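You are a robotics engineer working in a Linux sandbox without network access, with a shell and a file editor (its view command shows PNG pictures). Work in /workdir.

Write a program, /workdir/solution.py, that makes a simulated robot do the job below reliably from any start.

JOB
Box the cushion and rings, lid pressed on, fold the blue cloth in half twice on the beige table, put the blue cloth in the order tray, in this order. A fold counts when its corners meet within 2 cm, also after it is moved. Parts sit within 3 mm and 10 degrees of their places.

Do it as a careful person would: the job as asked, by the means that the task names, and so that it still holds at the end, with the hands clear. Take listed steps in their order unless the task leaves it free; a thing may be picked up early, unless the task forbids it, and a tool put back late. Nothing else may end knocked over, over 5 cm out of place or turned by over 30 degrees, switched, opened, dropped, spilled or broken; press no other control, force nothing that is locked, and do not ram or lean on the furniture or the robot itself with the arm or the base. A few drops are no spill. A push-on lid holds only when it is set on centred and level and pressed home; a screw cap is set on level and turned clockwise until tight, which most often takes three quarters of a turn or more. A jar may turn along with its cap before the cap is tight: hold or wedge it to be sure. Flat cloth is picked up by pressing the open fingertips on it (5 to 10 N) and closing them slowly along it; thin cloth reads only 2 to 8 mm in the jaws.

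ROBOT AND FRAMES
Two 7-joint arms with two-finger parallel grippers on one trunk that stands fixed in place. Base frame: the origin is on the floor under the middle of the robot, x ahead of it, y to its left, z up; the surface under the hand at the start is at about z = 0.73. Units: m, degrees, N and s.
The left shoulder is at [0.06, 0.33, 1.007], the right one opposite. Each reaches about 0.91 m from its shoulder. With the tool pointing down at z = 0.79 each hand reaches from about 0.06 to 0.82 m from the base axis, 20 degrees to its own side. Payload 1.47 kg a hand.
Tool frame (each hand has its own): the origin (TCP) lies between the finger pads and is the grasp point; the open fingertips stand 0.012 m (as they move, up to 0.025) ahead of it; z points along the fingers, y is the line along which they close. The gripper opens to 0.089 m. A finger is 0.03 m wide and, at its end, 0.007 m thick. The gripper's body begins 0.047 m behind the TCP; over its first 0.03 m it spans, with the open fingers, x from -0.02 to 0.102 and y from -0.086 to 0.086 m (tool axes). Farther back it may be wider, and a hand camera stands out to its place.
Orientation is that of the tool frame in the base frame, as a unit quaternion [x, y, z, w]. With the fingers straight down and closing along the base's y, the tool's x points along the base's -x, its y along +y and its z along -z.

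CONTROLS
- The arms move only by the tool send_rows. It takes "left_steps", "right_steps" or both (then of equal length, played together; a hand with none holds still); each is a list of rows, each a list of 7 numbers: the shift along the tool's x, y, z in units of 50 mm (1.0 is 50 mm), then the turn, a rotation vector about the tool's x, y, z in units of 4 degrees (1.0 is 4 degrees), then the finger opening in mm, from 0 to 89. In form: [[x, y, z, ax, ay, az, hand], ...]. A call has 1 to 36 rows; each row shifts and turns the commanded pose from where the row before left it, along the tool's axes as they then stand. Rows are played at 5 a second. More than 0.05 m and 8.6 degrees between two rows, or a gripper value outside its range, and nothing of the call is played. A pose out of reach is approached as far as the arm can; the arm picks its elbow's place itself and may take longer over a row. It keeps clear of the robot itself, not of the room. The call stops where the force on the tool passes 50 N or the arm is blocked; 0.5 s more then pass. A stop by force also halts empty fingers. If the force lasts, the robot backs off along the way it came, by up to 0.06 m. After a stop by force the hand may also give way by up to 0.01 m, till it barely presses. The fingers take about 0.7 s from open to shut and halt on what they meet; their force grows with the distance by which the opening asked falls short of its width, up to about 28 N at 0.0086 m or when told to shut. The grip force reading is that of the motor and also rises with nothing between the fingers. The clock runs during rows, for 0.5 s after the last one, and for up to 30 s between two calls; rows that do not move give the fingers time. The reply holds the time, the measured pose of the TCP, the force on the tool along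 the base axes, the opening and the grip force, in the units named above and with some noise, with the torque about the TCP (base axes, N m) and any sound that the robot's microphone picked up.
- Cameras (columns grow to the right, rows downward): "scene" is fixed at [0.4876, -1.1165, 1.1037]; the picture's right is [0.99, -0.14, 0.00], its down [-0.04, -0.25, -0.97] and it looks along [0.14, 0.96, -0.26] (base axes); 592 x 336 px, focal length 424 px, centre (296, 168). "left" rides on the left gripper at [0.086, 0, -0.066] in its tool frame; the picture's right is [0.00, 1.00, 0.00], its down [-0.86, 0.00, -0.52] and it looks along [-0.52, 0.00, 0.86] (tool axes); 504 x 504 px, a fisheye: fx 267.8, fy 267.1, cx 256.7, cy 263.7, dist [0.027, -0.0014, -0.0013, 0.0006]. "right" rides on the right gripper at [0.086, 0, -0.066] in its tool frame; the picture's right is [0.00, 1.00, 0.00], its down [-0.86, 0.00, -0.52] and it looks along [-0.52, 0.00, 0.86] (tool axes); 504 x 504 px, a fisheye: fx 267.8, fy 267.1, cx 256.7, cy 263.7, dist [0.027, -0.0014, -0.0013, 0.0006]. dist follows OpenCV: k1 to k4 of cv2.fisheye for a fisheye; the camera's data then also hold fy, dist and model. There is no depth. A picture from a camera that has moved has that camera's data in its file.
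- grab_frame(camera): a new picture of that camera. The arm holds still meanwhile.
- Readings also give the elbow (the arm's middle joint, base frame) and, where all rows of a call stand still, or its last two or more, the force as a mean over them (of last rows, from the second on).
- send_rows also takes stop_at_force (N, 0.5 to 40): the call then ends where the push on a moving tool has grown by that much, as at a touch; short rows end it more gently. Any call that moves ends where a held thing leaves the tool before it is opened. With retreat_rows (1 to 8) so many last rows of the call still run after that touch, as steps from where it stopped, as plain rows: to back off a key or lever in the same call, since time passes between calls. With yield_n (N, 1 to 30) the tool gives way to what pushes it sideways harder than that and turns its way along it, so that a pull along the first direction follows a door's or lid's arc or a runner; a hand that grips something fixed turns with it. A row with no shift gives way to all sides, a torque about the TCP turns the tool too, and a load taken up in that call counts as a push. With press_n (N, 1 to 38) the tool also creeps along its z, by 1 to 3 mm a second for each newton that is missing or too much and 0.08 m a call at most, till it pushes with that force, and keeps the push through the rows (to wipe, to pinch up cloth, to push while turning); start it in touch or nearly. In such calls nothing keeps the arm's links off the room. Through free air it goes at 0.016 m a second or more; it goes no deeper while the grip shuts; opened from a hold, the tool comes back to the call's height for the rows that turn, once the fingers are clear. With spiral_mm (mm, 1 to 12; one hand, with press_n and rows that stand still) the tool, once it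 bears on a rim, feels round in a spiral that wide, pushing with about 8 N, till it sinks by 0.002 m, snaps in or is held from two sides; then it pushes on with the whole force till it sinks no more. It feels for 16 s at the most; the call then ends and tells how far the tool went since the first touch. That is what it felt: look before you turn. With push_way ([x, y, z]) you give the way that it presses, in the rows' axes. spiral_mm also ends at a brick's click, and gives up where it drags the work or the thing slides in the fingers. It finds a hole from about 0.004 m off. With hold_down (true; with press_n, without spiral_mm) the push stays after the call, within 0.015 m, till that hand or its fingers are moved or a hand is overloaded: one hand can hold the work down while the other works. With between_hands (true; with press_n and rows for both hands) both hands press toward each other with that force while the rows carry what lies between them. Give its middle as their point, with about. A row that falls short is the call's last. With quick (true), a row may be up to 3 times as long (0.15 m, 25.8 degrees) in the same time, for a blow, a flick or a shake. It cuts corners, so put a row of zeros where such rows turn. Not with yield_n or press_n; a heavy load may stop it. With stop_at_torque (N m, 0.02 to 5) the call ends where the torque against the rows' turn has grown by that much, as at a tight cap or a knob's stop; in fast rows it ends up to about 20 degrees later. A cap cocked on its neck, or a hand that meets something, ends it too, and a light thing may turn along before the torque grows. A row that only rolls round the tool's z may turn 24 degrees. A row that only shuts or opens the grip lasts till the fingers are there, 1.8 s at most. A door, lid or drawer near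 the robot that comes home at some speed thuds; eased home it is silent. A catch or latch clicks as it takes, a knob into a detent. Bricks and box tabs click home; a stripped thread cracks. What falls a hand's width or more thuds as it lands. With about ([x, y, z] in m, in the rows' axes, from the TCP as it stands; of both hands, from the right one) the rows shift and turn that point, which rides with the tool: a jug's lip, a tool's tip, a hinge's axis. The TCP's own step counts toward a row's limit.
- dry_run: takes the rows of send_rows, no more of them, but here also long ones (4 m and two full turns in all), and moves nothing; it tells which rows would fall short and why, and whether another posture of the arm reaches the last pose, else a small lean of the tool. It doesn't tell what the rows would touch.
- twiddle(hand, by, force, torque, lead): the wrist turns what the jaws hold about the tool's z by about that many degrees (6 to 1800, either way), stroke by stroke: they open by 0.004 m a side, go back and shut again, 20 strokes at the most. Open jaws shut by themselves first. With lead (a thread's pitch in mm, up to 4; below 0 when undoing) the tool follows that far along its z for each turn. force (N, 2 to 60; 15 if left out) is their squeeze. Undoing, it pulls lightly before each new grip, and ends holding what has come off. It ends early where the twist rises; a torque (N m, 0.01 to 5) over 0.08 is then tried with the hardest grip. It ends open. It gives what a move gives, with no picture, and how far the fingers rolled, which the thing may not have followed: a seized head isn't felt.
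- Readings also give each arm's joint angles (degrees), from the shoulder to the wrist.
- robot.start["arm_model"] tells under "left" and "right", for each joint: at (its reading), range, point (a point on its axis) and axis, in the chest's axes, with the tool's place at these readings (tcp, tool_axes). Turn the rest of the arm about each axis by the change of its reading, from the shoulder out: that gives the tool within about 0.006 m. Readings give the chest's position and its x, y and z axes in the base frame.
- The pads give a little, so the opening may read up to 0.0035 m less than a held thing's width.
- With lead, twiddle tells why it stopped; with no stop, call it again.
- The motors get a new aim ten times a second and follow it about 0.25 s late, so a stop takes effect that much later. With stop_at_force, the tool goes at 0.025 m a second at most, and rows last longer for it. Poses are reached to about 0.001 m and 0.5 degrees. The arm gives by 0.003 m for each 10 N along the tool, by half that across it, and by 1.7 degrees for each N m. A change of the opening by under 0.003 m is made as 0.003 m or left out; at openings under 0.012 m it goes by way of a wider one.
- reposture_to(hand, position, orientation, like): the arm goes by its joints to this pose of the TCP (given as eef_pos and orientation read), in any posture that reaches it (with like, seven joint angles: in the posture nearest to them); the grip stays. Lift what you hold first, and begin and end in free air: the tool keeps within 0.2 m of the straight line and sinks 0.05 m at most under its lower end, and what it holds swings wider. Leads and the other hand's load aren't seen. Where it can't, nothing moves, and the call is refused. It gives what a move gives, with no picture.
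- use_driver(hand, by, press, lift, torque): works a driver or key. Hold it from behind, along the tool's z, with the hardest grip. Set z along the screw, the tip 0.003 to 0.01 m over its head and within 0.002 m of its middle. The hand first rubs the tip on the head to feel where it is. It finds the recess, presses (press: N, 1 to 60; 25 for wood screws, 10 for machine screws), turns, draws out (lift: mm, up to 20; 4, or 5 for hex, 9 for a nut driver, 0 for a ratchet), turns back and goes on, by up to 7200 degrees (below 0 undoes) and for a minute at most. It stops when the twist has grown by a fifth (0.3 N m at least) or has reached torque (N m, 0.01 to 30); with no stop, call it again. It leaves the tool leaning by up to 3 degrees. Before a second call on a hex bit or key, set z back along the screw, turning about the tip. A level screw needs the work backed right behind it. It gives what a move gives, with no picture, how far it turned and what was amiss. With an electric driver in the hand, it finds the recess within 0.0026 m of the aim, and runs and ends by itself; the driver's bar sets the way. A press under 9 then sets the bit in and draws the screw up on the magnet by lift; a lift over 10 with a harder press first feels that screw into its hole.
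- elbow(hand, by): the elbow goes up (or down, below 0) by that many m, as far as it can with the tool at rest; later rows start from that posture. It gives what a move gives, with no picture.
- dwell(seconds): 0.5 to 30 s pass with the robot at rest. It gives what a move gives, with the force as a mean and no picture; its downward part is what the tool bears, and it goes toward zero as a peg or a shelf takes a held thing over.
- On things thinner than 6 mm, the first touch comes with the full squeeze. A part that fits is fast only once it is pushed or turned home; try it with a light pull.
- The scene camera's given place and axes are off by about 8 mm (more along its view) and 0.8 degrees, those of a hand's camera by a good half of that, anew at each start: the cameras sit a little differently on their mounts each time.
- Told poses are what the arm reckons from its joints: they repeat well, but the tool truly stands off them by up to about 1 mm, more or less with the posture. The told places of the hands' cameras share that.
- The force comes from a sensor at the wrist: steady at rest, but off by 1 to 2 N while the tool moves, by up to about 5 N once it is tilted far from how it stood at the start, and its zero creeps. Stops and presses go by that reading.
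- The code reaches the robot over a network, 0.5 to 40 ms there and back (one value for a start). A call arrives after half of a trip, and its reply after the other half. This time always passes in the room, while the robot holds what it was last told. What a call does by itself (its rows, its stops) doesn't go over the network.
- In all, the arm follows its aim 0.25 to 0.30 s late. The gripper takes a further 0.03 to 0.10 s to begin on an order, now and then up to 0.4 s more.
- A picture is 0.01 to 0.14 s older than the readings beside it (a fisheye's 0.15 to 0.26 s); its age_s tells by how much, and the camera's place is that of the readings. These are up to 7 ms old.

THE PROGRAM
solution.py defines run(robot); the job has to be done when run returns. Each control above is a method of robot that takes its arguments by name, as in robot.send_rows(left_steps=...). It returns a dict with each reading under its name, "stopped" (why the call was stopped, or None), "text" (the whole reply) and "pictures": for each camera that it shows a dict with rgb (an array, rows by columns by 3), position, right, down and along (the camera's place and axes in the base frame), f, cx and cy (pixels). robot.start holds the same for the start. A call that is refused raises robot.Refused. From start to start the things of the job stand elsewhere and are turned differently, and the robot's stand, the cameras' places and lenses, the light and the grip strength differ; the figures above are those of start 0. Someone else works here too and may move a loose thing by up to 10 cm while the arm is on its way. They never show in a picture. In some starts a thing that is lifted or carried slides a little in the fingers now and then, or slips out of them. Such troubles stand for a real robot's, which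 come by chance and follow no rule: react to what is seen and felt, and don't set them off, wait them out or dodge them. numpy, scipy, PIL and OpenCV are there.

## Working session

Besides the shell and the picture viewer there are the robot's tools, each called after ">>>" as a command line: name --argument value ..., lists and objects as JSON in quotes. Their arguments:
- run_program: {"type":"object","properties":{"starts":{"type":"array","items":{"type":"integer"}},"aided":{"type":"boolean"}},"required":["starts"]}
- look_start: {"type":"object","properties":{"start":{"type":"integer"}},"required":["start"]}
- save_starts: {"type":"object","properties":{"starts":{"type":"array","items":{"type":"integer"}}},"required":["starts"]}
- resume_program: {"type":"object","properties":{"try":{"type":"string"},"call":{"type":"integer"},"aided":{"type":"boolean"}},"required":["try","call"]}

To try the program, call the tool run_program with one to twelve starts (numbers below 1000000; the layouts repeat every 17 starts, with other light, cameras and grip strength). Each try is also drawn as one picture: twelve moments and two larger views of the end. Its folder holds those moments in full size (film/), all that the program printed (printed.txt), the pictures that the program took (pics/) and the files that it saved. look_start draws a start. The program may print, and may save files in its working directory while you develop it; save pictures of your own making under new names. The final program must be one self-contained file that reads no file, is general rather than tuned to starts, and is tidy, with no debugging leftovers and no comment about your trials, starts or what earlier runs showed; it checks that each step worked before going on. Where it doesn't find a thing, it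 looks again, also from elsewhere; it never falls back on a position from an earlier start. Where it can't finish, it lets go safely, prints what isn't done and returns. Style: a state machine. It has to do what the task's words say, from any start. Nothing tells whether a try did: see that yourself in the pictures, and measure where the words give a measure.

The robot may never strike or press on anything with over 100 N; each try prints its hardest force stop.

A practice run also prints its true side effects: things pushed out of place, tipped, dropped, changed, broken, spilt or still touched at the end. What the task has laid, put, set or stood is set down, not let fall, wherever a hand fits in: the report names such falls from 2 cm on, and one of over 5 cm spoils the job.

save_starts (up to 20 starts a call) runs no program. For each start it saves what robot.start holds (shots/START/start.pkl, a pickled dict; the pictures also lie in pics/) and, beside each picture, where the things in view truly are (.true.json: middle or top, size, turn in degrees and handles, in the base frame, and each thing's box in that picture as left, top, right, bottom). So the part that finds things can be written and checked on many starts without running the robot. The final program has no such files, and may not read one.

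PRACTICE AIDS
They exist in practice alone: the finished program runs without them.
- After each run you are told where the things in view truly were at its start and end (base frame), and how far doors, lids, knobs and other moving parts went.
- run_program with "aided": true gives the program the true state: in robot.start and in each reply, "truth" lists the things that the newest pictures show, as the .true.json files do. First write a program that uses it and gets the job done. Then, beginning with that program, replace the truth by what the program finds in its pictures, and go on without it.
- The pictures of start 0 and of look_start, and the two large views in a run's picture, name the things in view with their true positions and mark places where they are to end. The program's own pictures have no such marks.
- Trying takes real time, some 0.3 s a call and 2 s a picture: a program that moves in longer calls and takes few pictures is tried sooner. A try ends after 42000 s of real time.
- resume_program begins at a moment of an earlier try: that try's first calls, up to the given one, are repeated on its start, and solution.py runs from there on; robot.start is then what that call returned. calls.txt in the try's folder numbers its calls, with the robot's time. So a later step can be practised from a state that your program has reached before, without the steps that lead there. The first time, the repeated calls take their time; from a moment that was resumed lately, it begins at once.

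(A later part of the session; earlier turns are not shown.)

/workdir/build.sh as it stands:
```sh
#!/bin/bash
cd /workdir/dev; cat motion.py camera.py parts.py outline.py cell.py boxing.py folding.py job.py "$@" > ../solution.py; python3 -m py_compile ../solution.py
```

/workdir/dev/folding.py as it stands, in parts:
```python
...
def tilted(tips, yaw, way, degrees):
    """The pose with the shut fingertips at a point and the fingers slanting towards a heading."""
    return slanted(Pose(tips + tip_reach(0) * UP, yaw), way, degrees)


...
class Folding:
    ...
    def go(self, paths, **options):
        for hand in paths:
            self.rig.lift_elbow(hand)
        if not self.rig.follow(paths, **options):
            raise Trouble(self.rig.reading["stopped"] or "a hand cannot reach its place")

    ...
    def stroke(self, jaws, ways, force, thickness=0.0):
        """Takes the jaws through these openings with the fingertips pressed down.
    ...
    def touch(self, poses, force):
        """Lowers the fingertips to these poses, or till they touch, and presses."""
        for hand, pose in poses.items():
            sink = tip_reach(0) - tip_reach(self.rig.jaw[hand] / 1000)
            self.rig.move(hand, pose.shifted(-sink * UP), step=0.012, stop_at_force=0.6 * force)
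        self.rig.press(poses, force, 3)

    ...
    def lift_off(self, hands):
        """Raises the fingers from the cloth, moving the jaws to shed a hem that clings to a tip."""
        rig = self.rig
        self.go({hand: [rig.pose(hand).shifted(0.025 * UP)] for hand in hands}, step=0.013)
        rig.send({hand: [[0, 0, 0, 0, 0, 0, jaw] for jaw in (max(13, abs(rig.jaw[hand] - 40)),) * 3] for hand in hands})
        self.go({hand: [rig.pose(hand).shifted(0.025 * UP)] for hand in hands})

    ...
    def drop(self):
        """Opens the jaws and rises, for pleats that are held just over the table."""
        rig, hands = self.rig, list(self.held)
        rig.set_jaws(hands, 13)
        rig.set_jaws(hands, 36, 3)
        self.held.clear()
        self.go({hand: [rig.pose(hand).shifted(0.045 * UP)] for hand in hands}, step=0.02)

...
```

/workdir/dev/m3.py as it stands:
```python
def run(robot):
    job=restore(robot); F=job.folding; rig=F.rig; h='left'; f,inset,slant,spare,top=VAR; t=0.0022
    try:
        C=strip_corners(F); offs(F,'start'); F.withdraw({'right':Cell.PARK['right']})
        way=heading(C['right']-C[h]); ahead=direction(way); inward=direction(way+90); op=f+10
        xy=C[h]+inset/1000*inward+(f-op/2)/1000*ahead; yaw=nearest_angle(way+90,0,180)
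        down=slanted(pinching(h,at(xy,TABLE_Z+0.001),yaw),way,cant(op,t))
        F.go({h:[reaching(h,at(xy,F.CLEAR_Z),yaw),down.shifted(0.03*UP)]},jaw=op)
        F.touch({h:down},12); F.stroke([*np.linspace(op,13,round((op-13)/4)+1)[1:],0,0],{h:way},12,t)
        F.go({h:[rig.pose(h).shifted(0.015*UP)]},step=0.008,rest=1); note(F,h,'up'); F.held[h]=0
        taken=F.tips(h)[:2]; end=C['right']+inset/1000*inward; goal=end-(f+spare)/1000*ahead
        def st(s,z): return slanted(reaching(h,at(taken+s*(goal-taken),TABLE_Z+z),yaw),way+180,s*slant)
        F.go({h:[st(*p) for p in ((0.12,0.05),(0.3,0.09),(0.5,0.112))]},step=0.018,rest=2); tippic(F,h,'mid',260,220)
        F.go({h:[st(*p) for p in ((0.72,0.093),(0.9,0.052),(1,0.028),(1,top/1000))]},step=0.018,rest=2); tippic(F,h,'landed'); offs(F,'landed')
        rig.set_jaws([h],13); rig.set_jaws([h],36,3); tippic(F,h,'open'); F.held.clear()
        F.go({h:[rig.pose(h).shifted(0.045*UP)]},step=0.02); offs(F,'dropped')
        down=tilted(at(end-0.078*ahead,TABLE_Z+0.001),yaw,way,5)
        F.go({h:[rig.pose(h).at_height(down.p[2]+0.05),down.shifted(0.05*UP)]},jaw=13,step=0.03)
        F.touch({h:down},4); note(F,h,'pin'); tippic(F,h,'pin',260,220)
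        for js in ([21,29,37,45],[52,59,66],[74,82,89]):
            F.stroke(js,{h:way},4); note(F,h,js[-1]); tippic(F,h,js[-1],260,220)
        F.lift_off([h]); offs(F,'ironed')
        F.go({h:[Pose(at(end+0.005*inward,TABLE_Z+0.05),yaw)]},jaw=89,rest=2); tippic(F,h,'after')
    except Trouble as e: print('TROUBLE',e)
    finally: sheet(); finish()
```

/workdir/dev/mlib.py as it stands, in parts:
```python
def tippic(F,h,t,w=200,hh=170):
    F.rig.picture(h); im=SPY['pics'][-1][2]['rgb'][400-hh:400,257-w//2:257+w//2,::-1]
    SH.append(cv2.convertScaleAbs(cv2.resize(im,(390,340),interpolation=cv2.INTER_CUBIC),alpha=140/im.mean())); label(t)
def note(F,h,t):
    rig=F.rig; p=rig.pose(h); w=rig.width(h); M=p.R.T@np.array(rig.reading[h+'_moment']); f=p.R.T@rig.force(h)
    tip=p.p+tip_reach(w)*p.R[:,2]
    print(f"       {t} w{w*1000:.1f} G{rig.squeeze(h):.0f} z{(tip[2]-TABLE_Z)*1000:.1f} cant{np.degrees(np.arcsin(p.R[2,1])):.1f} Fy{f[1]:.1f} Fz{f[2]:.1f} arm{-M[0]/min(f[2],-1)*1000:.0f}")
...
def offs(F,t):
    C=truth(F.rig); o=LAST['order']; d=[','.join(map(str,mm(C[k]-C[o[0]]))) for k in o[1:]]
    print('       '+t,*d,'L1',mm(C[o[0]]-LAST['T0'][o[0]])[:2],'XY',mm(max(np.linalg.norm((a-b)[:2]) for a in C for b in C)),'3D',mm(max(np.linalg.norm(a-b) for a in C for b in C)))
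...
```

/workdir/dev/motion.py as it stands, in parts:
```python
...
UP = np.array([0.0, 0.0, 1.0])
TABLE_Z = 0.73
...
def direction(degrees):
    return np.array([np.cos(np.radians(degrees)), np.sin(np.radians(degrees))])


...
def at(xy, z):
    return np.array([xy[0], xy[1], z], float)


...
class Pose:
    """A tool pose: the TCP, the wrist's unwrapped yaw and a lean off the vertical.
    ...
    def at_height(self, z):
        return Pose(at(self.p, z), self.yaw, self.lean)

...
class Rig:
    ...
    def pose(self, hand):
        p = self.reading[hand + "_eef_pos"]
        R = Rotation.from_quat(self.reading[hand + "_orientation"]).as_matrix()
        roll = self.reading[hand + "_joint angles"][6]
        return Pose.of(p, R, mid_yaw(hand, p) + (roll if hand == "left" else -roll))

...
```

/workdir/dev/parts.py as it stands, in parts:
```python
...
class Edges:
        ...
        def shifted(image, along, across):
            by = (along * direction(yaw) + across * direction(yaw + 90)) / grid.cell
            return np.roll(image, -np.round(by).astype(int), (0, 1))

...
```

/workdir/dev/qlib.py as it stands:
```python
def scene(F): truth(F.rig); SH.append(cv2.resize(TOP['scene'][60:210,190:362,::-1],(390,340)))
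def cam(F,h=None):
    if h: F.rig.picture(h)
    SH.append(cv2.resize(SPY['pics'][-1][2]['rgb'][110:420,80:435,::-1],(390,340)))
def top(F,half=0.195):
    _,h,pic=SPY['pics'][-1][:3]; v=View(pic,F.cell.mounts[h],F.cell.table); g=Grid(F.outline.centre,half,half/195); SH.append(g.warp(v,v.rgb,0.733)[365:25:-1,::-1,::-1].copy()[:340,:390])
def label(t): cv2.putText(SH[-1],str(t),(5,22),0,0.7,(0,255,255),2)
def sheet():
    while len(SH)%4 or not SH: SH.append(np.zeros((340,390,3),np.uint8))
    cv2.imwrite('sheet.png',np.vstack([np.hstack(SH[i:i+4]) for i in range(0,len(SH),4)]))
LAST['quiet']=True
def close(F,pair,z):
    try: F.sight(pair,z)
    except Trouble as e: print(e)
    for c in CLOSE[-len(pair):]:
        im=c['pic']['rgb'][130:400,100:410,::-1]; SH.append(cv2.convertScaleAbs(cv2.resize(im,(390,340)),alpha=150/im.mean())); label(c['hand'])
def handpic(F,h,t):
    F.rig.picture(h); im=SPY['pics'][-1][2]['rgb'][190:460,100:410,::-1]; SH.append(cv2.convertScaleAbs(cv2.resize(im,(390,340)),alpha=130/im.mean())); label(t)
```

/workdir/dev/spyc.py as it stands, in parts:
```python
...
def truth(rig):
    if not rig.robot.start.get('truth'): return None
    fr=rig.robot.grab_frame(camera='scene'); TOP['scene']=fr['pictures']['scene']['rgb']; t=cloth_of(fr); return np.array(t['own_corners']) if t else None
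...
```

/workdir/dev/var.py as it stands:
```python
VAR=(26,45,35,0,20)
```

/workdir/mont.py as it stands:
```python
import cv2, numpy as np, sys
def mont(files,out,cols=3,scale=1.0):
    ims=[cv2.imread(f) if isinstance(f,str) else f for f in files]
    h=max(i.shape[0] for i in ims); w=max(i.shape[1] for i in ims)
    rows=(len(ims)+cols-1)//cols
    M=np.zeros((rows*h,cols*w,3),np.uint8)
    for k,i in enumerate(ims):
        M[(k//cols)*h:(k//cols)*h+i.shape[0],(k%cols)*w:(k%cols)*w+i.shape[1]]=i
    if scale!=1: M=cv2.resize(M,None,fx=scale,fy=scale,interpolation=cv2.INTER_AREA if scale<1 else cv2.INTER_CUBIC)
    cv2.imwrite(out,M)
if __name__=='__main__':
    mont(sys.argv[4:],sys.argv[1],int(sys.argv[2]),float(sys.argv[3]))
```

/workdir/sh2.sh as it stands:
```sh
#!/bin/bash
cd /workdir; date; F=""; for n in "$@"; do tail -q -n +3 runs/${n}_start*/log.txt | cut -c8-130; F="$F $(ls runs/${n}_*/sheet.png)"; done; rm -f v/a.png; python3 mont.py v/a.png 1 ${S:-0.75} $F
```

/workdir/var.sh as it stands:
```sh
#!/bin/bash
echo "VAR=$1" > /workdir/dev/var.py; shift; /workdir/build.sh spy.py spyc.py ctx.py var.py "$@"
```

>>> resume_program --try "080_start52" --call 270 --aided true

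```text
start 52: the program ran to its end; ended at 476 s after 37 calls; force stops 0; side effects: none; picture: runs/085_start52/film.png
truly, at the start (base frame, m): ring box middle [0.389, -0.129, 0.746], turned -106.0 degrees; ring cushion middle [0.358, -0.028, 0.742], turned -17.0 degrees; copper ring middle [0.392, -0.258, 0.75], turned -29.0 degrees; copper ring middle [0.292, -0.219, 0.75], turned -93.0 degrees; copper ring middle [0.496, -0.242, 0.741], turned 1.0 degrees; ring box lid middle [0.288, -0.15, 0.754], turned -17.0 degrees; blue cloth middle [0.454, 0.051, 0.746], its own corners [[0.51, -0.028, 0.731], [0.457, 0.06, 0.731], [0.365, 0.16, 0.731], [0.518, 0.037, 0.731]], 28% lying open; beige table top [0.596, 0.102, 0.73], turned 90.0 degrees; order tray top [0.419, 0.434, 0.734], turned -73.0 degrees; grey work board middle [0.361, -0.256, 0.737], turned -87.0 degrees; order tray middle [0.419, 0.434, 0.744], turned -73.0 degrees
truly, at the end (base frame, m): ring box middle [0.574, -0.3, 0.738], turned -178.0 degrees; ring box lid middle [0.574, -0.3, 0.762], turned 2.0 degrees; blue cloth middle [0.401, -0.001, 0.735], its own corners [[0.326, -0.071, 0.748], [0.327, -0.074, 0.731], [0.33, -0.076, 0.734], [0.345, -0.076, 0.734]], 25% lying open; beige table top [0.596, 0.102, 0.73], turned 90.0 degrees; order tray top [0.419, 0.434, 0.734], turned -73.0 degrees; grey work board middle [0.358, -0.261, 0.737], turned -86.0 degrees; black work board middle [0.636, -0.193, 0.516], turned -90.0 degrees; brass cube middle [0.574, -0.348, 0.521], turned -90.0 degrees
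```

```bash
cd /workdir; ./sh2.sh 084 085
```

```text
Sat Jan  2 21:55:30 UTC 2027
start 3,-3,4 -5,301,13 -6,304,2 L1 [0, 0] XY 307 3D 307
up w5.1 G19 z13.6 cant-6.7 Fy-0.2 Fz-0.9 arm-29
landed 3,-3,4 12,27,35 0,38,20 L1 [1, -3] XY 41 3D 46
dropped 3,-3,3 6,0,14 0,11,25 L1 [1, -4] XY 14 3D 27
pin w12.9 G0 z5.2 cant-4.9 Fy-0.2 Fz-3.5 arm-11
45 w45.6 G1 z6.8 cant-4.7 Fy0.4 Fz-4.6 arm-42
66 w65.5 G1 z7.8 cant-4.6 Fy0.5 Fz-3.5 arm-37
89 w88.9 G0 z9.2 cant-4.7 Fy0.1 Fz-1.3 arm-37
ironed 3,-2,2 3,-1,7 1,3,17 L1 [0, -9] XY 5 3D 17

start 3,-3,4 -5,301,13 -6,304,2 L1 [0, 0] XY 307 3D 307
up w9.0 G13 z14.9 cant-6.7 Fy-0.2 Fz-0.7 arm-27
landed 3,-3,3 22,10,34 8,35,26 L1 [1, -1] XY 38 3D 45
dropped 2,-2,3 17,-3,6 3,5,21 L1 [1, -2] XY 17 3D 22
pin w12.5 G0 z4.4 cant-5.0 Fy-0.6 Fz-3.3 arm-15
45 w45.6 G1 z6.4 cant-4.9 Fy0.5 Fz-4.0 arm-32
66 w66.7 G1 z7.0 cant-4.7 Fy0.1 Fz-3.5 arm-48
89 w88.9 G0 z8.0 cant-4.8 Fy0.4 Fz-2.2 arm-39
ironed 3,-2,3 18,-2,3 -1,3,17 L1 [0, -1] XY 20 3D 24
```

View /workdir/v/a.png

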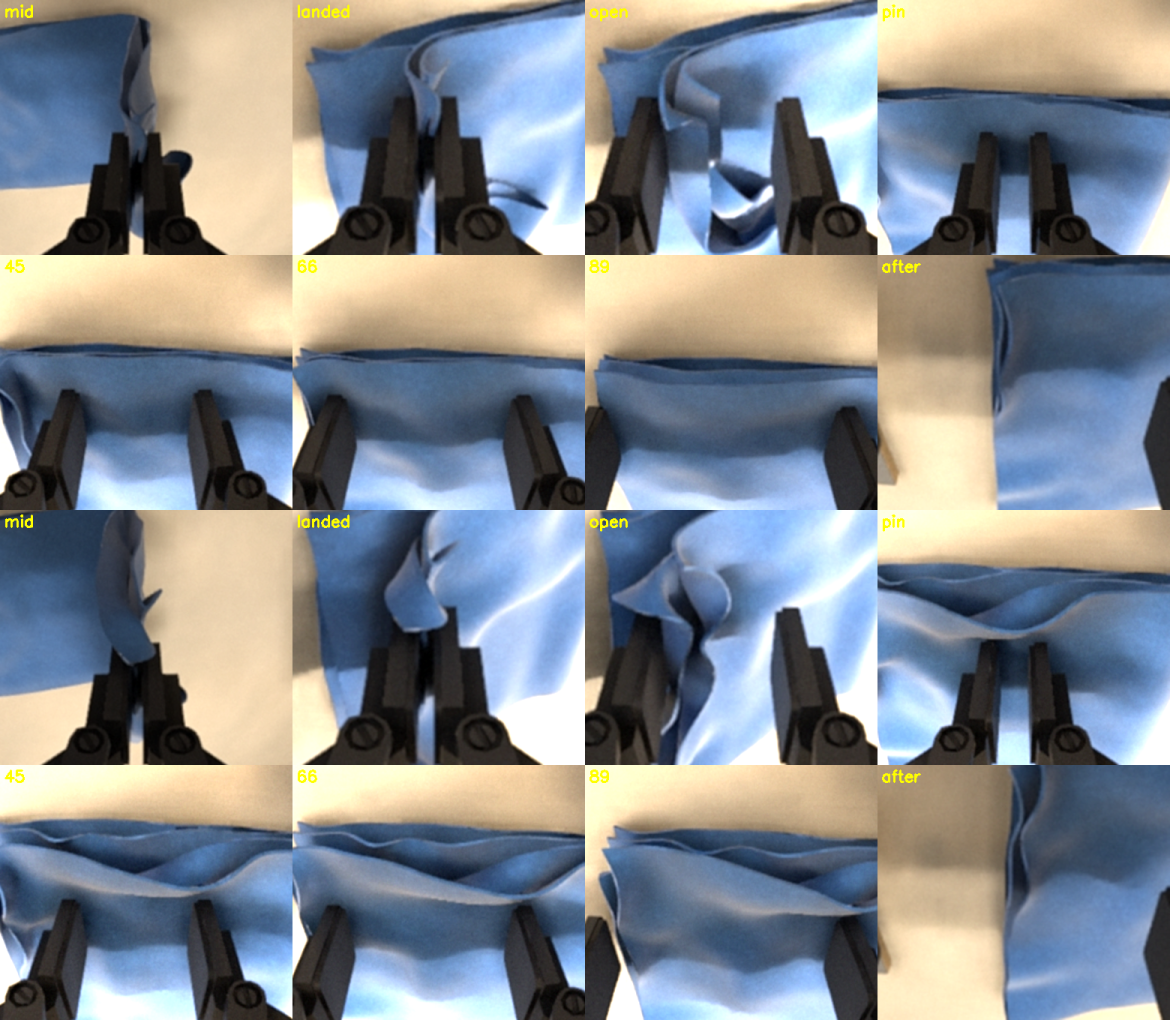

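```bash
cd /workdir
python3 - <<'E'
s=open('dev/m3.py').read()
a=s.index("        F.go({h:[st(*p) for p in ((0.12"); b=s.index("    except Trouble")
s=s[:a]+'''        F.go({h:[st(*p) for p in ((0.12,0.05),(0.3,0.09),(0.5,0.112),(0.72,0.093),(0.9,0.052),(1,0.028),(1,top/1000))]},step=0.018,rest=2)
        F.drop(); offs(F,'dropped')
        down=tilted(at(end-0.078*ahead,TABLE_Z+0.001),yaw,way,5)
        F.go({h:[rig.pose(h).at_height(down.p[2]+0.05),down.shifted(0.05*UP)]},jaw=13,step=0.03)
        F.touch({h:down},4); F.stroke(np.linspace(13,89,11)[1:],{h:way},4)
        F.lift_off([h]); offs(F,'ironed')
        for over,force,turn in PRESS:
            T=truth(rig)[LAST['order'][3],:2]; out=direction(way-turn)
            xy=T+(0.007-over/1000)*out+(0.008*inward if turn==0 else 0); p=Pose(at(xy,TABLE_Z+0.025),yaw-turn)
            F.go({h:[p.shifted(0.04*UP)]},jaw=0)
            F.touch({h:p},force); note(F,h,f'press {over} {force} {turn}'); tippic(F,h,'press')
            F.go({h:[p.shifted(0.04*UP)]},rest=2,jaw=40); offs(F,'pressed'); tippic(F,h,'after')
'''+s[b:]
s=s.replace("f,inset,slant,spare,top=VAR","f,inset,slant,spare,top,PRESS=VAR")
open('dev/m4.py','w').write(s)
E
./var.sh "(30,28,20,0,18,[(20,12,0),(7,12,0),(4,25,0),(8,25,45)])" qlib.py mlib.py m4.py
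```

```text
(no output)
```

>>> resume_program --try "080_start52" --call 270 --aided true

```text
start 52: the program ran to its end; ended at 501 s after 57 calls; force stops 0; side effects: care cloth is still touched; picture: runs/086_start52/film.png
truly, at the start (base frame, m): ring box middle [0.389, -0.129, 0.746], turned -106.0 degrees; ring cushion middle [0.358, -0.028, 0.742], turned -17.0 degrees; copper ring middle [0.392, -0.258, 0.75], turned -29.0 degrees; copper ring middle [0.292, -0.219, 0.75], turned -93.0 degrees; copper ring middle [0.496, -0.242, 0.741], turned 1.0 degrees; ring box lid middle [0.288, -0.15, 0.754], turned -17.0 degrees; blue cloth middle [0.454, 0.051, 0.746], its own corners [[0.51, -0.028, 0.731], [0.457, 0.06, 0.731], [0.365, 0.16, 0.731], [0.518, 0.037, 0.731]], 28% lying open; beige table top [0.596, 0.102, 0.73], turned 90.0 degrees; order tray top [0.419, 0.434, 0.734], turned -73.0 degrees; grey work board middle [0.361, -0.256, 0.737], turned -87.0 degrees; order tray middle [0.419, 0.434, 0.744], turned -73.0 degrees
truly, at the end (base frame, m): ring box middle [0.574, -0.3, 0.738], turned -178.0 degrees; ring box lid middle [0.574, -0.3, 0.762], turned 2.0 degrees; blue cloth middle [0.401, 0.0, 0.735], its own corners [[0.329, -0.051, 0.759], [0.329, -0.077, 0.731], [0.333, -0.08, 0.734], [0.329, -0.075, 0.746]], 26% lying open; beige table top [0.596, 0.102, 0.73], turned 90.0 degrees; order tray top [0.419, 0.434, 0.734], turned -73.0 degrees; grey work board middle [0.358, -0.261, 0.737], turned -86.0 degrees; black work board middle [0.636, -0.193, 0.516], turned -90.0 degrees
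```

```bash
cd /workdir; ./sh2.sh 086
```

```text
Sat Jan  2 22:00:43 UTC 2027
start 3,-3,4 -5,301,13 -6,304,2 L1 [0, 0] XY 307 3D 307
up w5.1 G20 z14.2 cant-6.7 Fy0.0 Fz-0.7 arm-9
dropped 3,-3,3 0,10,22 4,20,24 L1 [1, -4] XY 23 3D 31
ironed 3,-2,3 1,6,20 0,8,20 L1 [0, -3] XY 10 3D 22
press 20 12 0 w0.0 G18 z3.6 cant-0.5 Fy1.5 Fz-9.6 arm-5
pressed 3,-3,2 0,2,14 -1,3,16 L1 [1, -4] XY 7 3D 16
press 7 12 0 w0.0 G22 z3.5 cant-0.6 Fy1.6 Fz-9.9 arm-4
pressed 4,-3,2 0,2,14 0,3,16 L1 [0, -4] XY 7 3D 16
press 4 25 0 w0.0 G23 z2.8 cant-0.3 Fy3.2 Fz-19.8 arm-9
pressed 3,-3,2 0,2,14 -1,4,15 L1 [1, -3] XY 8 3D 16
press 8 25 45 w0.0 G23 z2.4 cant0.2 Fy0.9 Fz-20.4 arm-7
pressed 4,-3,3 0,2,15 0,26,28 L1 [2, -4] XY 29 3D 38
```

View /workdir/v/a.png

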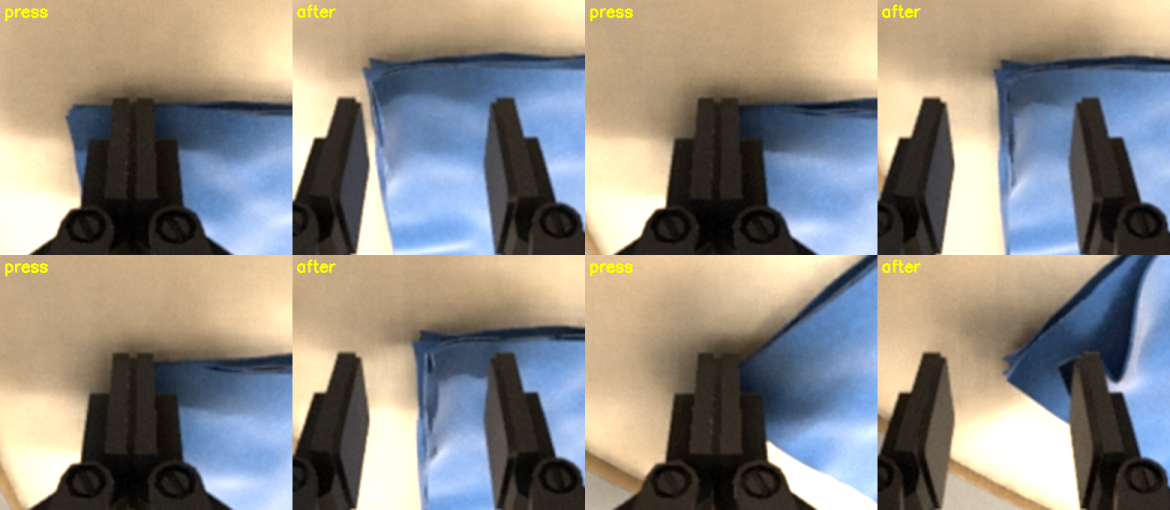

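```bash
cd /workdir
cat dev/boxing.py
```

```text
# --------------------------------------------------------------------------
# Boxing the cushion and the rings
# --------------------------------------------------------------------------

class Fit:
    """How a part is gripped and how it goes into or onto the box.

    grip: how far the fingertips reach down its sides; seat: its middle over
    the box's middle; depth: how far it goes in; corner: the corner of its
    mating outline; tilt: the pitch and roll at which that corner is entered
    first, by sink; over: it goes over its mate, not into it; force: the push.
    """

    def __init__(self, grip, seat=0.0, depth=0.0, corner=(0, 0), tilt=(0, 0), sink=0.0, over=False, force=0.0):
        self.grip, self.seat, self.depth, self.corner = grip, seat, depth, corner
        self.tilt, self.sink, self.over, self.force = tilt, sink, over, force


FITS = {
    BOX: Fit(0.010),
    CUSHION: Fit(0.009, 0.008, 0.012, (0.0415, 0.0185), (4, 9), 0.003, False, 12),
    RING: Fit(0.009, 0.020, 0.011, (0.0, 0.004), (0, 24), 0.0018, False, 8),
    LID: Fit(0.016, 0.0235, 0.012, (0.042, 0.019), (5.5, 12), 0.005, True, 25),
}


class Boxing:
    """The right hand's work on the box, the cushion, the rings and the lid."""

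    HAND = "right"
    LOOKOUTS = [Pose((0.42, -0.33, 1.03), 180), Pose((0.50, -0.12, 1.03), 180), Pose((0.30, -0.12, 0.98), 180),
                Pose((0.58, -0.30, 0.98), 180), Pose((0.30, -0.38, 0.98), 180), Pose((0.50, 0.06, 1.00), 180)]

    def __init__(self, cell):
        self.cell, self.rig = cell, cell.rig
        self.known = {shape: [] for shape in FITS}
        self.box = None
        self.has_cushion = False
        self.calibrated = False
        self.station = None
        self.origin = None
        self.blocked = []

    # ---- finding ----

    def in_box(self, body):
        return self.has_cushion and Patch(self.box.p, 0.083, 0.016, self.box.yaw).distance(body.p) < 0.003

    def note(self, view):
        """Takes what a view from high up shows as the places where to look for the things."""
        grid = Grid(view.p, 0.36, 0.0015)
        self.cell.table.extend(view)
        for shape in FITS:
            found = [body for body in spot(shape, view, grid) if shape is not RING or not self.in_box(body)]
            self.known[shape] = found + [old for old in self.known[shape]
                                         if all(np.linalg.norm(old.p - new.p) > 0.03 for new in found)]

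    def above(self, body, z=TABLE_Z + 0.11):
        """The pose from which the camera looks down on a body."""
        middle = mid_yaw(self.HAND, body.p)
        yaw = middle if body.shape is RING else nearest_angle(body.yaw, middle, 180)
        out = body.p[:2] + 0.075 * direction(yaw) - SHOULDER[self.HAND]
        return Pose(at(SHOULDER[self.HAND] + unit(out) * np.clip(np.linalg.norm(out), 0.175, 0.69), z), yaw)

    def measure(self, shape, view, near):
        """The exact pose of the thing of this shape that the view shows nearest to a place."""
        found = [body for body in spot(shape, view, Grid(near, 0.13, 0.001))
                 if shape is not RING or not self.in_box(body)]
        if not found:
            return None
        guess = min(found, key=lambda body: np.linalg.norm(body.p[:2] - near[:2]))
        doubt = spread(4, 4, 5, 3, 0.1, 20) if shape is RING else spread(8, 8, 5, 8, 8, 10)
        best = fit(guess, [view], doubt)
        for slide in (0.012, -0.012, 0.024, -0.024):
            if best.support < 0.8 and shape is not RING:
                best = max(best, fit(guess.moved(np.array([slide, 0, 0, 0, 0, 0])), [view], doubt),
                           key=lambda body: body.support)
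        if best.support < 0.8 and shape is RING:
            flat = Body(RING, guess.p - 0.007 * UP, rotation([np.pi / 2, 0, 0]))
            best = max(best, fit(flat, [view], spread(5, 5, 5, 3, 0.1, 3)), key=lambda body: body.support)
        return best

    def locate(self, shape):
        """Finds a thing from close above; where it is not in its place, looks for it from high up."""
        lookouts = iter(self.LOOKOUTS)
        for _ in range(14):
            if not self.known[shape]:
                lookout = next(lookouts, None)
                if lookout is None:
                    break
                self.note(self.cell.look_from(lookout))
                continue
            guess = self.known[shape].pop(0)
            view = self.cell.look_from(self.above(guess))
            body = self.measure(shape, view, guess.p)
            if body and body.support > 0.3 and np.linalg.norm(body.p[:2] - guess.p[:2]) > 0.035:
                self.known[shape].insert(0, body)
            elif body and body.support > 0.5:
                return body, view
        raise Trouble(f"the {shape.name} was not found")

    def find_box(self, view=None):
        """The box's pose: from the view if it is still in its place, else by looking for it."""
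        shape, rise = (CUSHION, FITS[CUSHION].seat) if self.has_cushion else (BOX, 0.0)
        body = Body(shape, self.box.p + rise * UP, self.box.R)
        if view:
            body = fit(body, [view], spread(5, 5, 1, 1, 1, 4))
        if body.support < 0.7:
            self.known[shape] = [body]
            body, view = self.locate(shape)
        self.box = Body(BOX, body.place((0, 0, -rise)), body.R)
        return view

    def free_place(self, view):
        """A bare, level place near the board with room for the fingers, away from the cloth's side."""
        grid = Grid(view.p, 0.36, 0.003)
        xy = grid.points(TABLE_Z)[..., :2]
        free = bare_table(view, grid) & (self.cell.board.distance(xy) > 0.005)
        for body in self.known[CUSHION] + self.known[RING] + self.known[LID]:
            free &= Patch(body.p, *body.shape.size[:2], body.yaw).distance(xy) > 0.008
        room = ndimage.minimum_filter(ndimage.distance_transform_edt(free) * grid.cell, (int(0.05 / grid.cell), 1))
        reach = np.linalg.norm(xy - SHOULDER[self.HAND], axis=2)
        worth = np.minimum(room, 0.065) - 0.3 * np.maximum(0, reach - 0.56) \
            - 0.3 * np.maximum(0, 0.35 - reach) - 0.25 * np.maximum(0, xy[..., 1] - self.cell.board.middle[1] + 0.05)
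        inside = self.cell.table.depth(xy)
        worth -= 0.6 * np.maximum(0, 0.13 - inside)
        worth[(room < 0.04) | (reach > 0.65) | (inside < 0.09)] = -1
        best = np.unravel_index(np.argmax(worth), worth.shape)
        return worth[best], xy[best]

    # ---- handling ----

    def room(self, points, but=None):
        """How far points are from the nearest of the things known, leaving one body out."""
        others = [other for other in sum(self.known.values(), [self.box] if self.box else [])
                  if but is None or np.linalg.norm(other.p[:2] - but.p[:2]) > 0.015
                  and (other.shape is not but.shape or but.shape is RING)]
        return min((Patch(other.p, *other.shape.size[:2], other.yaw).distance(points).min() for other in others),
                   default=1.0)

    def grip_point(self, body, opening):
        """The place along a thing, from its middle, where the fingers best pass the things beside it."""
        fingers = np.array([(x, side * (opening / 2000 + 0.004), 0) for x in (-0.015, 0, 0.015) for side in (-1, 1)])
        body = facing(body, at(direction(mid_yaw(self.HAND, body.p)), 0))
        slides = np.array([0, -0.5, 0.5, -1, 1]) * (0.012 if body.shape is RING else 0.032)
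        return max(slides, key=lambda slide: min(self.room(body.place(fingers + (slide, 0, 0)), body), 0.01)
                   - 0.1 * abs(slide) - 0.02 * self.blocked.count(slide))

    def grasp_pose(self, body, slide):
        """The pose that takes a thing squarely by its sides, pitched as far as the arm's reach needs."""
        shape, middle = body.shape, mid_yaw(self.HAND, body.p)
        upright = turn_z(body.yaw) if shape is RING else body.R
        upright = facing(Body(shape, body.p, upright), at(direction(middle), 0)).R
        for pitch in np.radians([0, -6, 6, -12, 12, -18, 18, -24, -30]):
            height = shape.size[2] / 2 - FITS[shape].grip + (shape is not RING) * 0.012 * np.sin(abs(pitch))
            tips = body.p + upright @ (slide, 0, height)
            R = upright @ Pose.FLIP @ rotation([0, -pitch, 0])
            pose = Pose.of(tips - tip_reach(shape.size[1]) * R[:, 2], R, middle)
            if in_reach(self.HAND, pose):
                return pose
        raise Trouble(f"the {shape.name} is out of reach")

    def pick(self, body, first_view):
        """Takes a thing by its sides after a last look at it; gives its pose in the tool's frame."""
        rig, shape = self.rig, body.shape
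        opening = 1000 * shape.size[1] + (18 if self.calibrated else 22)
        slide = self.grip_point(body, opening)
        grasp = self.grasp_pose(body, slide)
        self.cell.travel(self.HAND, grasp.shifted(-0.03 * grasp.R[:, 2]), jaw=opening)
        view = self.cell.look()
        turns = (3, 0.1, 4) if shape is RING else (4, 4, 3)
        if self.calibrated:
            body = fit(body, [first_view, view], spread(3, 3, 6, *turns))
        body = fit(body, [view], spread(3, 3, 0.3 if self.calibrated else 4, *turns))
        if body.support < 0.5:
            raise Trouble(f"the {shape.name} is no longer in its place")
        grasp = self.grasp_pose(body, slide)
        inward = grasp.R[:, 2]
        if rig.move(self.HAND, grasp.shifted(-0.018 * inward), step=0.01, rest=1, stop_at_force=8):
            rig.move(self.HAND, grasp.shifted((0 if self.calibrated else 0.018) * inward), step=0.004, stop_at_force=4)
        if (grasp.p - rig.pose(self.HAND).p) @ inward > FITS[shape].grip - 0.004:
            self.blocked.append(slide)
            raise Trouble(f"the fingers met something beside the {shape.name}")
        if not self.calibrated:
            rig.move(self.HAND, rig.pose(self.HAND).shifted(-0.005 * inward), step=0.005)
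        self.blocked = []
        self.origin = rig.pose(self.HAND)
        rig.set_jaws([self.HAND], max(13.0, 1000 * shape.size[1] + 4))
        rig.shut(self.HAND, max(0.0, 1000 * shape.size[1] - 9))
        self.check_hold(shape, 0.001)
        tool = rig.pose(self.HAND)
        p, up = tool.R.T @ (body.p - tool.p), tool.R.T @ (UP if shape is RING else body.R[:, 2])
        return Body(shape, (p[0], 0, p[2]), rotation([0, np.arctan2(-up[0], -up[2]), 0]) @ np.diag([1.0, -1.0, -1.0]))

    def check_hold(self, shape, askew=0.003):
        if not -0.003 < self.rig.width(self.HAND) - shape.size[1] < askew:
            raise Trouble(f"the {shape.name} is not square between the fingers")

    def see_held(self, held, view):
        """Measures how a thing sits in the fingers now; gives its pose in the base frame."""
        self.check_hold(held.shape)
        tool = self.rig.pose(self.HAND)
        guess = Body(held.shape, tool.p + tool.R @ held.p, tool.R @ held.R)
        aside = 0.5 if self.calibrated else 4
        doubt = spread(4, aside, 1.5, 0.3, 0.1, 0.3) if held.shape is RING else spread(5, aside, 4, 0.5, 6, 0.5)
        body = fit(guess, [view], doubt)
        for slide in ((0, 0, -0.005), (0.007, 0, -0.002), (-0.007, 0, -0.002)):
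            if body.support < 0.7:
                body = max(body, fit(guess.moved(np.r_[slide, 0, 0, 0]), [view], doubt), key=lambda b: b.support)
        if body.support < 0.45:
            raise Trouble(f"the {held.shape.name} is not seen in the fingers")
        return body

    def carrier(self, body):
        """A function that gives the tool's pose for any pose of the body now held."""
        tool = self.rig.pose(self.HAND)

        def holding(goal):
            turn = goal.R @ body.R.T
            return Pose.of(goal.p + turn @ (tool.p - body.p), turn @ tool.R, tool.yaw)

        return holding

    def let_go(self, shape):
        self.rig.set_jaws([self.HAND], 1000 * shape.size[1] + 12, 2)
        self.origin = None
        self.cell.rise(self.HAND)

    def set_down(self, held, xy):
        """Stands the held thing on the table, level and lengthwise ahead."""
        shape = held.shape
        body = self.see_held(held, self.cell.look_from(Pose(at(xy, TABLE_Z + 0.08), 180)))
        holding = self.carrier(body)
        goal = facing(Body(shape, at(xy, TABLE_Z + shape.size[2] / 2), np.eye(3)), body.R[:, 0])
        self.rig.move(self.HAND, holding(goal).shifted(0.016 * UP), step=0.015)
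        self.rig.move(self.HAND, holding(goal).shifted(-0.016 * UP), step=0.003, stop_at_force=4)
        self.check_hold(shape)
        if not self.rig.stopped:
            raise Trouble(f"the {shape.name} did not meet the table")
        self.rig.press([self.HAND], 6, 3)
        self.let_go(shape)
        return goal

    def stand_up(self, ring):
        """Takes a ring that lies flat across its width, and stands it near the table's right edge."""
        rig, cell = self.rig, self.cell

        def holding(centre, yaw, pitch):
            pose = Pose(centre, yaw, np.radians(pitch) * at(direction(yaw + 90), 0))
            return pose.shifted(pose.R @ (0.007, 0, 0.002 - tip_reach(0.022)))

        def fingers(yaw):
            return [ring.p[:2] + x * direction(yaw) + y * direction(yaw + 90)
                    for x in (-0.022, -0.007, 0.008) for y in (-0.021, 0.021)]

        yaw = max(mid_yaw(self.HAND, ring.p) + np.array([0, 30, -30, 60, -60, 90, -90]),
                  key=lambda yaw: min(self.room(fingers(yaw), ring), 0.012) - 0.02 * self.blocked.count(round(yaw, -1)))
        cell.travel(self.HAND, holding(ring.p + 0.035 * UP, yaw, -6), jaw=34)
        ring = fit(ring, [cell.look()], spread(4, 4, 2, 3, 0.1, 3))
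        grasp = holding(ring.p, yaw, -6)
        rig.move(self.HAND, grasp.shifted(0.012 * UP), grasp.shifted(-0.01 * UP), step=0.003, stop_at_force=3)
        rig.move(self.HAND, rig.pose(self.HAND).shifted(0.0015 * UP))
        self.origin = rig.pose(self.HAND)
        rig.shut(self.HAND, 13)
        if abs(rig.width(self.HAND) - RING.size[0]) > 0.003:
            self.blocked.append(round(yaw, -1))
            raise Trouble("the flat ring is not between the fingers")
        spots = [at((x, cell.table.corner[1] + 0.055), TABLE_Z + RING.size[2] / 2) for x in np.arange(0.42, 0.64, 0.03)]
        spot = max(spots, key=lambda spot: min(self.room([spot], ring), cell.board.distance(spot) + 0.05, 0.11))
        cell.travel(self.HAND, holding(spot + 0.15 * UP, 270, 0))
        upright = holding(spot, 270, 80)
        if not rig.move(self.HAND, upright.shifted(0.15 * UP), upright.shifted(0.03 * UP), step=0.03):
            raise Trouble("the ring cannot be stood up")
        rig.move(self.HAND, upright.shifted(-0.008 * UP), step=0.003, stop_at_force=3)
        rig.move(self.HAND, rig.pose(self.HAND).shifted(0.0005 * UP))
        rig.set_jaws([self.HAND], 40, 4)
        self.origin, self.blocked = None, []
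        back = rig.pose(self.HAND).shifted(-0.04 * upright.R[:, 2])
        rig.move(self.HAND, back, back.shifted(0.15 * UP), holding(spot + 0.2 * UP, 225, 0), step=0.03)
        self.known[RING].insert(0, Body(RING, spot, np.eye(3)))

    def sink(self, seated):
        """Lowers the held part towards its seat till it touches; gives how far short it is."""
        self.rig.move(self.HAND, self.rig.pose(self.HAND).at_height(seated.p[2] - 0.005), step=0.002, stop_at_force=3)
        return self.rig.pose(self.HAND).p[2] - seated.p[2]

    def enter_by_corner(self, holding, on_rim):
        """Dips one corner past the rim, pushes the light box flush with it side by side and levels the part."""
        how = FITS[on_rim.shape]
        side = np.sign(on_rim.R[0, 0]) * (-1 if how.over else 1)
        corner = np.array([side * how.corner[0], side * how.corner[1], -on_rim.shape.size[2] / 2])
        way = np.sign([*how.corner, 0]) * np.sign(on_rim.R[0, 0]) / 1000

        def stage(along, across, sink, pitch, roll):
            R = on_rim.R @ rotation(np.radians([0, side * pitch * how.tilt[0], 0])) \
                @ rotation(np.radians([-side * roll * how.tilt[1], 0, 0]))
            place = on_rim.place(corner + way * (along, across, 0) - sink * UP)
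            return holding(Body(on_rim.shape, place - R @ corner, R))

        self.rig.move(self.HAND, stage(0, 0, -0.005, 0, 0), stage(-2.5, -2.5, -0.005, 0.5, 0.5),
                      stage(-2.5, -2.5, -0.003, 1, 1), step=0.005, turn=5, rest=1)
        pushes = [(-2.5, -2.5, 1, 1), (2, -2.5, 1, 1), (2, 2, 1, 1), (2, 2, 1, 1), (3.5, 2, 1, 1), (4.5, 2, 0, 1),
                  (4.5, 2, 0, 1), (4.5, 3.5, 0, 1)] if how.tilt[0] else [(0, -2.5, 1, 1), (0, 3.5, 1, 1)]
        pushes += [(pushes[-1][0], 3.5 + 1.5 * share, 0, 1 - share) for share in (0.25, 0.5, 0.75, 1)]
        self.rig.move(self.HAND, *(stage(x, y, how.sink, pitch, roll) for x, y, pitch, roll in pushes),
                      step=0.002, turn=3, stop_at_force=8, rest=1)

    def insert(self, held, pick_place=lambda view: 0.0):
        """Takes the held part to its seat in the box and presses it home."""
        rig, shape, how = self.rig, held.shape, FITS[held.shape]
        rig.sounds = ""
        for _ in range(4):
            view = self.find_box(self.cell.look_from(self.above(self.box)))
            body = self.see_held(held, view)
            holding = self.carrier(body)
            self.box = facing(self.box, body.R[:, 0])
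            seat = Body(shape, self.box.place((pick_place(view), 0, how.seat)), turn_z(self.box.yaw))
            seated = holding(seat)
            self.cell.travel(self.HAND, seated.shifted((how.depth + 0.016) * UP))
            rig.move(self.HAND, seated.shifted((how.depth + 0.005) * UP), step=0.01, rest=1)
            short = self.sink(seated)
            self.check_hold(shape)
            if how.depth - 0.0035 < short < how.depth + 0.004:
                rim = short if abs(short - how.depth) < 0.0025 else how.depth
                self.enter_by_corner(holding, Body(shape, seat.p + rim * UP, seat.R))
                short = self.sink(seated)
                self.check_hold(shape)
            entered = -0.003 < short < how.depth - 0.0035 and np.linalg.norm(rig.pose(self.HAND).lean - seated.lean) < 0.06
            if entered:
                rig.press([self.HAND], how.force if short < 0.003 else 8, 7)
            if "snap" in rig.sounds or entered and rig.pose(self.HAND).p[2] < seated.p[2] + 0.0025:
                return self.let_go(shape)
            rig.move(self.HAND, rig.pose(self.HAND).shifted(0.025 * UP), step=0.005)
        raise Trouble(f"the {shape.name} does not go in")

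    def free_hand(self):
        """Puts what the hand holds back where it came from, and lifts the open hand clear."""
        rig = self.rig
        if self.origin and 1000 * rig.width(self.HAND) > rig.jaw[self.HAND] + 3:
            now = rig.pose(self.HAND)
            if np.linalg.norm(now.p - self.origin.p) > 0.01:
                rig.move(self.HAND, now.at_height(Cell.TRAVEL_Z), self.origin.at_height(Cell.TRAVEL_Z),
                         self.origin.shifted(0.025 * UP), step=0.03)
                rig.move(self.HAND, self.origin.shifted(-0.02 * UP), step=0.003, stop_at_force=3)
            rig.set_jaws([self.HAND], min(89, 1000 * rig.width(self.HAND) + 12), 2)
        self.origin = None
        self.cell.rise(self.HAND)
        now = rig.pose(self.HAND)
        rig.move(self.HAND, Pose(at(now.p, TABLE_Z + 0.24), mid_yaw(self.HAND, now.p)), jaw=89, rest=2)
        rig.unwind(self.HAND)
        self.note(self.cell.look())

    def empty_pockets(self, view):
        """The places along the box of the pockets that show no copper."""
        patch = np.stack(np.meshgrid(np.linspace(-0.006, 0.006, 9), np.linspace(-0.002, 0.002, 3), 0.029), -1)[:, :, 0]
        return [x for x in (-POCKET_PITCH, 0.0, POCKET_PITCH)
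                if np.median(view.sample(view.green, view.project(self.box.place(patch + (x, 0, 0))))) > -0.2]

    # ---- states ----

    def survey(self):
        self.rig.follow({hand: [pose] for hand, pose in Cell.PARK.items()}, jaw=89, rest=2)
        views = []
        for lookout in self.LOOKOUTS:
            views.append(self.cell.look_from(lookout))
            self.note(views[-1])
            self.cell.board = self.cell.board or spot_board(views[-1], Grid(views[-1].p, 0.36, 0.0015))
            if len(views) > 1 and self.cell.board and all(self.known.values()):
                worth, self.station = max((self.free_place(view) for view in views), key=lambda place: place[0])
                if worth > -0.03:
                    return "set box"
        raise Trouble("not all things were found, or no free place for the box")

    def set_box(self):
        self.box = self.set_down(self.pick(*self.locate(BOX)), self.station)
        return "calibrate"

    def calibrate(self):
        poses = [Pose(at(self.box.p[:2] + back * direction(yaw), TABLE_Z + z), yaw)
                 for yaw, back, z in ((180, 0.02, 0.09), (100, 0.08, 0.10), (180, 0.06, 0.25), (260, 0.08, 0.10))]
        views = [self.cell.look_from(pose) for pose in poses]
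        seen = [self.measure(BOX, view, self.box.p) for view in views]
        mount = calibrate(self.box, views, seen) if all(body and body.support > 0.6 for body in seen) else None
        if mount is None:
            self.find_box()
            raise Trouble("the views of the box disagree")
        self.cell.mounts["right"], self.calibrated = mount, True
        return "cushion"

    def put_cushion(self):
        self.has_cushion = False
        self.insert(self.pick(*self.locate(CUSHION)))
        self.has_cushion = True
        self.find_box(self.cell.look_from(self.above(self.box)))
        if self.box.tilt > 5 or abs(self.box.p[2] - TABLE_Z - BOX.size[2] / 2) > 0.003:
            self.known[CUSHION] = [Body(CUSHION, self.box.p, self.box.R)]
            self.box = Body(BOX, at(self.box.p, TABLE_Z + BOX.size[2] / 2), turn_z(self.box.yaw))
            raise Trouble("the cushion is not seated")
        return "ring"

    def put_ring(self):
        if not self.empty_pockets(self.find_box(self.cell.look_from(self.above(self.box)))):
            return "lid"
        ring, view = self.locate(RING)
        if ring.tilt > 45:
            self.stand_up(ring)
        else:
            self.insert(self.pick(ring, view), lambda view: self.empty_pockets(view)[0])
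        return "ring"

    def put_lid(self):
        self.insert(self.pick(*self.locate(LID)))
        return "press"

    def press_lid(self):
        """Presses on the lid with the fingertips, unless it has been heard to snap home."""
        rig = self.rig
        for along in (0.0, 0.02, -0.02):
            if "snap" in rig.sounds:
                break
            self.known[LID] = [Body(LID, self.box.p + FITS[LID].seat * UP, self.box.R)]
            lid, _ = self.locate(LID)
            if lid.tilt > 5 or abs(lid.p[2] - self.box.p[2] - FITS[LID].seat) > 0.005:
                self.known[LID] = [lid]
                return "lid"
            self.box = Body(BOX, at(lid.p, self.box.p[2]), turn_z(lid.yaw))
            touch = Pose(lid.place((along, 0, 0.04)), nearest_angle(lid.yaw, mid_yaw(self.HAND, lid.p), 180))
            self.cell.travel(self.HAND, touch.shifted(0.012 * UP), jaw=20)
            rig.move(self.HAND, touch.shifted(-0.008 * UP), step=0.002, stop_at_force=3)
            for force in (14, 26, 33, 38):
                if "snap" not in rig.sounds:
                    rig.press([self.HAND], force, 8)
            self.cell.rise(self.HAND)
        if "snap" not in rig.sounds:
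            raise Trouble("the lid did not snap home")
        return "lane"
```

```bash
cd /workdir; sed -n 1,48p runs/080_start53/log.txt | cut -c1-170; echo ......; grep -n -m1 -B12 -A6 "cannot reach" runs/080_start48/log.txt | cut -c1-200
```

```text
survey
   0.0 begin
   9.0 free_place (np.float64(-0.0008062928723687954), array([0.4972, 0.0268]))
   9.0 free_place (np.float64(0.028758390198148336), array([ 0.6858, -0.2275]))
set box
   9.0 begin
  13.1 measure box [ 0.4203 -0.0802  0.7438] yaw -73.1 tilt 0.8 sup 1.00 err [-1.7  0.8 -3.2] -0.1 truetilt 0
  21.8 shut w 0.0432 F 27.3
  26.2 see_held box [ 0.6857 -0.2241  0.7877] yaw 0.0 tilt 2.0 sup 0.86 err [-0.3  2.9 -4.3] 0.0 truetilt 1 inhand [-0.3 -2.8 21.7] was [ 0.3  0.  20.3]
calibrate
  34.0 begin
  45.5 measure None
  45.5 measure box [ 0.6904 -0.2306  0.7344] yaw 0.1 tilt 0.7 sup 1.00 err [ 3.4 -0.6 -3.6] 0.1 truetilt 0
  45.5 measure box [ 0.6891 -0.2277  0.7366] yaw 0.0 tilt 1.8 sup 1.00 err [ 2.1  2.3 -1.4] 0.0 truetilt 0
  45.5 measure box [ 0.6853 -0.2293  0.7344] yaw -0.1 tilt 1.2 sup 1.00 err [-1.7  0.7 -3.6] -0.1 truetilt 0
  48.8 measure box [ 0.6886 -0.2275  0.7343] yaw 0.0 tilt 0.5 sup 1.00 err [ 1.6  2.5 -3.7] 0.0 truetilt 0
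  48.8 find_box box [ 0.6886 -0.2275  0.7343] yaw 0.0 tilt 0.5 sup 0.00 err [ 1.6  2.5 -3.7] 0.0 truetilt 0
  trouble: the views of the box disagree
calibrate
  50.4 begin
  62.9 measure box [ 0.6863 -0.2274  0.7341] yaw 0.0 tilt 2.5 sup 1.00 err [-0.7  2.6 -3.9] 0.0 truetilt 0
  62.9 measure box [ 0.6902 -0.2304  0.7341] yaw -0.0 tilt 1.0 sup 1.00 err [ 3.2 -0.4 -3.9] -0.0 truetilt 0
  62.9 measure box [ 0.6893 -0.2277  0.7361] yaw 0.1 tilt 2.2 sup 1.00 err [ 2.3  2.3 -1.9] 0.1 truetilt 0
  62.9 measure box [ 0.6855 -0.2291  0.7345] yaw -0.1 tilt 1.2 sup 1.00 err [-1.5  0.9 -3.5] -0.1 truetilt 0
  62.9 calibrate [ 2.4 -0.1  0.4] [-0.16  0.14 -0.27]
cushion
  62.9 begin
  67.4 measure cushion [ 0.4034 -0.2001  0.7478] yaw 137.7 tilt 0.2 sup 0.99 err [ 1.4 -0.1 -3.2] -0.3 truetilt 0
  74.0 shut w 0.0372 F 25.2
  76.5 find_box box [ 0.6877 -0.2302  0.7338] yaw 0.2 tilt 0.4 sup 0.00 err [ 0.7 -0.2 -4.2] 0.2 truetilt 0
  76.5 see_held cushion [ 0.6128 -0.2275  0.8123] yaw 0.1 tilt 1.1 sup 0.89 err [-0.2 -0.5 -3.7] 0.1 truetilt 2 inhand [-0.6 -0.2 27.7] was [-0.2  0.  27. ]
  80.8 sink short 12.6 off [-0.  -0.7] stop True
  86.9 enter_by_corner stop False F [-0.3 -0.3 -0.3]
  88.9 sink short 2.0 off [4.8 4.6] stop True
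  95.2 find_box box [ 0.6942 -0.2246  0.7341] yaw 0.5 tilt 0.0 sup 0.00 err [ 0.2 -0.6 -3.9] 0.5 truetilt 0
  trouble: the cushion is not seated
cushion
  96.8 begin
  98.5 measure cushion [ 0.6948 -0.2244  0.7428] yaw 0.5 tilt 1.1 sup 0.96 err [ 0.8 -0.4 -3.2] 0.5 truetilt 0
 105.3 shut w 0.0368 F 25.0
 107.0 find_box box [ 0.6922 -0.2249  0.7343] yaw 0.6 tilt 0.3 sup 0.00 err [ 1.2  0.1 -3.7] 0.6 truetilt 0
 107.0 see_held cushion [ 0.6187 -0.2258  0.809 ] yaw 0.6 tilt 0.1 sup 0.90 err [ 0.7 -0.8 -4. ] 0.6 truetilt 0 inhand [ 0.1  0.1 28.7] was [ 0.4  0.  28.3]
 111.4 sink short 11.9 off [0.1 0.4] stop True
 117.5 enter_by_corner stop False F [ 0.2 -0.1  0. ]
 119.5 sink short 0.3 off [4.8 5.5] stop True
 126.2 find_box box [ 0.6984 -0.2189  0.7341] yaw 0.6 tilt 0.1 sup 0.00 err [ 0.4  0.1 -3.9] 0.6 truetilt 0
  trouble: the cushion is not seated
cushion
......
65- 171.7 sink short 10.6 off [-0.  -0.1] stop True
66- 177.9 enter_by_corner stop False F [-0.5  0.2  0.5]
67- 179.7 sink short 0.0 off [0.4 4.9] stop True
68-ring
69- 184.2 begin
70- 185.8 find_box box [ 0.6175 -0.1358  0.7378] yaw -5.4 tilt 0.4 sup 0.00 err [-0.5 -0.8 -0.2] -0.4 truetilt 0
71- 185.8 empty_pockets [0.0263]
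72- 190.9 measure None
73- 200.2 measure None
74- 205.3 measure None
75- 210.4 measure None
76- 213.0 send {'right hand out of reach, approached as far as the arm can': 'row 10 (row 10: the arm would meet the other arm; short by 0.016 m and 1.0 degrees)'} 
77:  trouble: the right hand cannot reach its place
78-ring
79- 215.0 begin
80- 218.1 find_box box [ 0.6174 -0.1351  0.7379] yaw -5.4 tilt 0.1 sup 0.00 err [-0.6 -0.1 -0.1] -0.4 truetilt 0
81- 218.1 empty_pockets [0.0263]
82- 220.7 send {'right hand out of reach, approached as far as the arm can': 'row 10 (row 10: the arm would meet the other arm; short by 0.037 m and 6.0 degrees)'} 
83-  trouble: the right hand cannot reach its place
```

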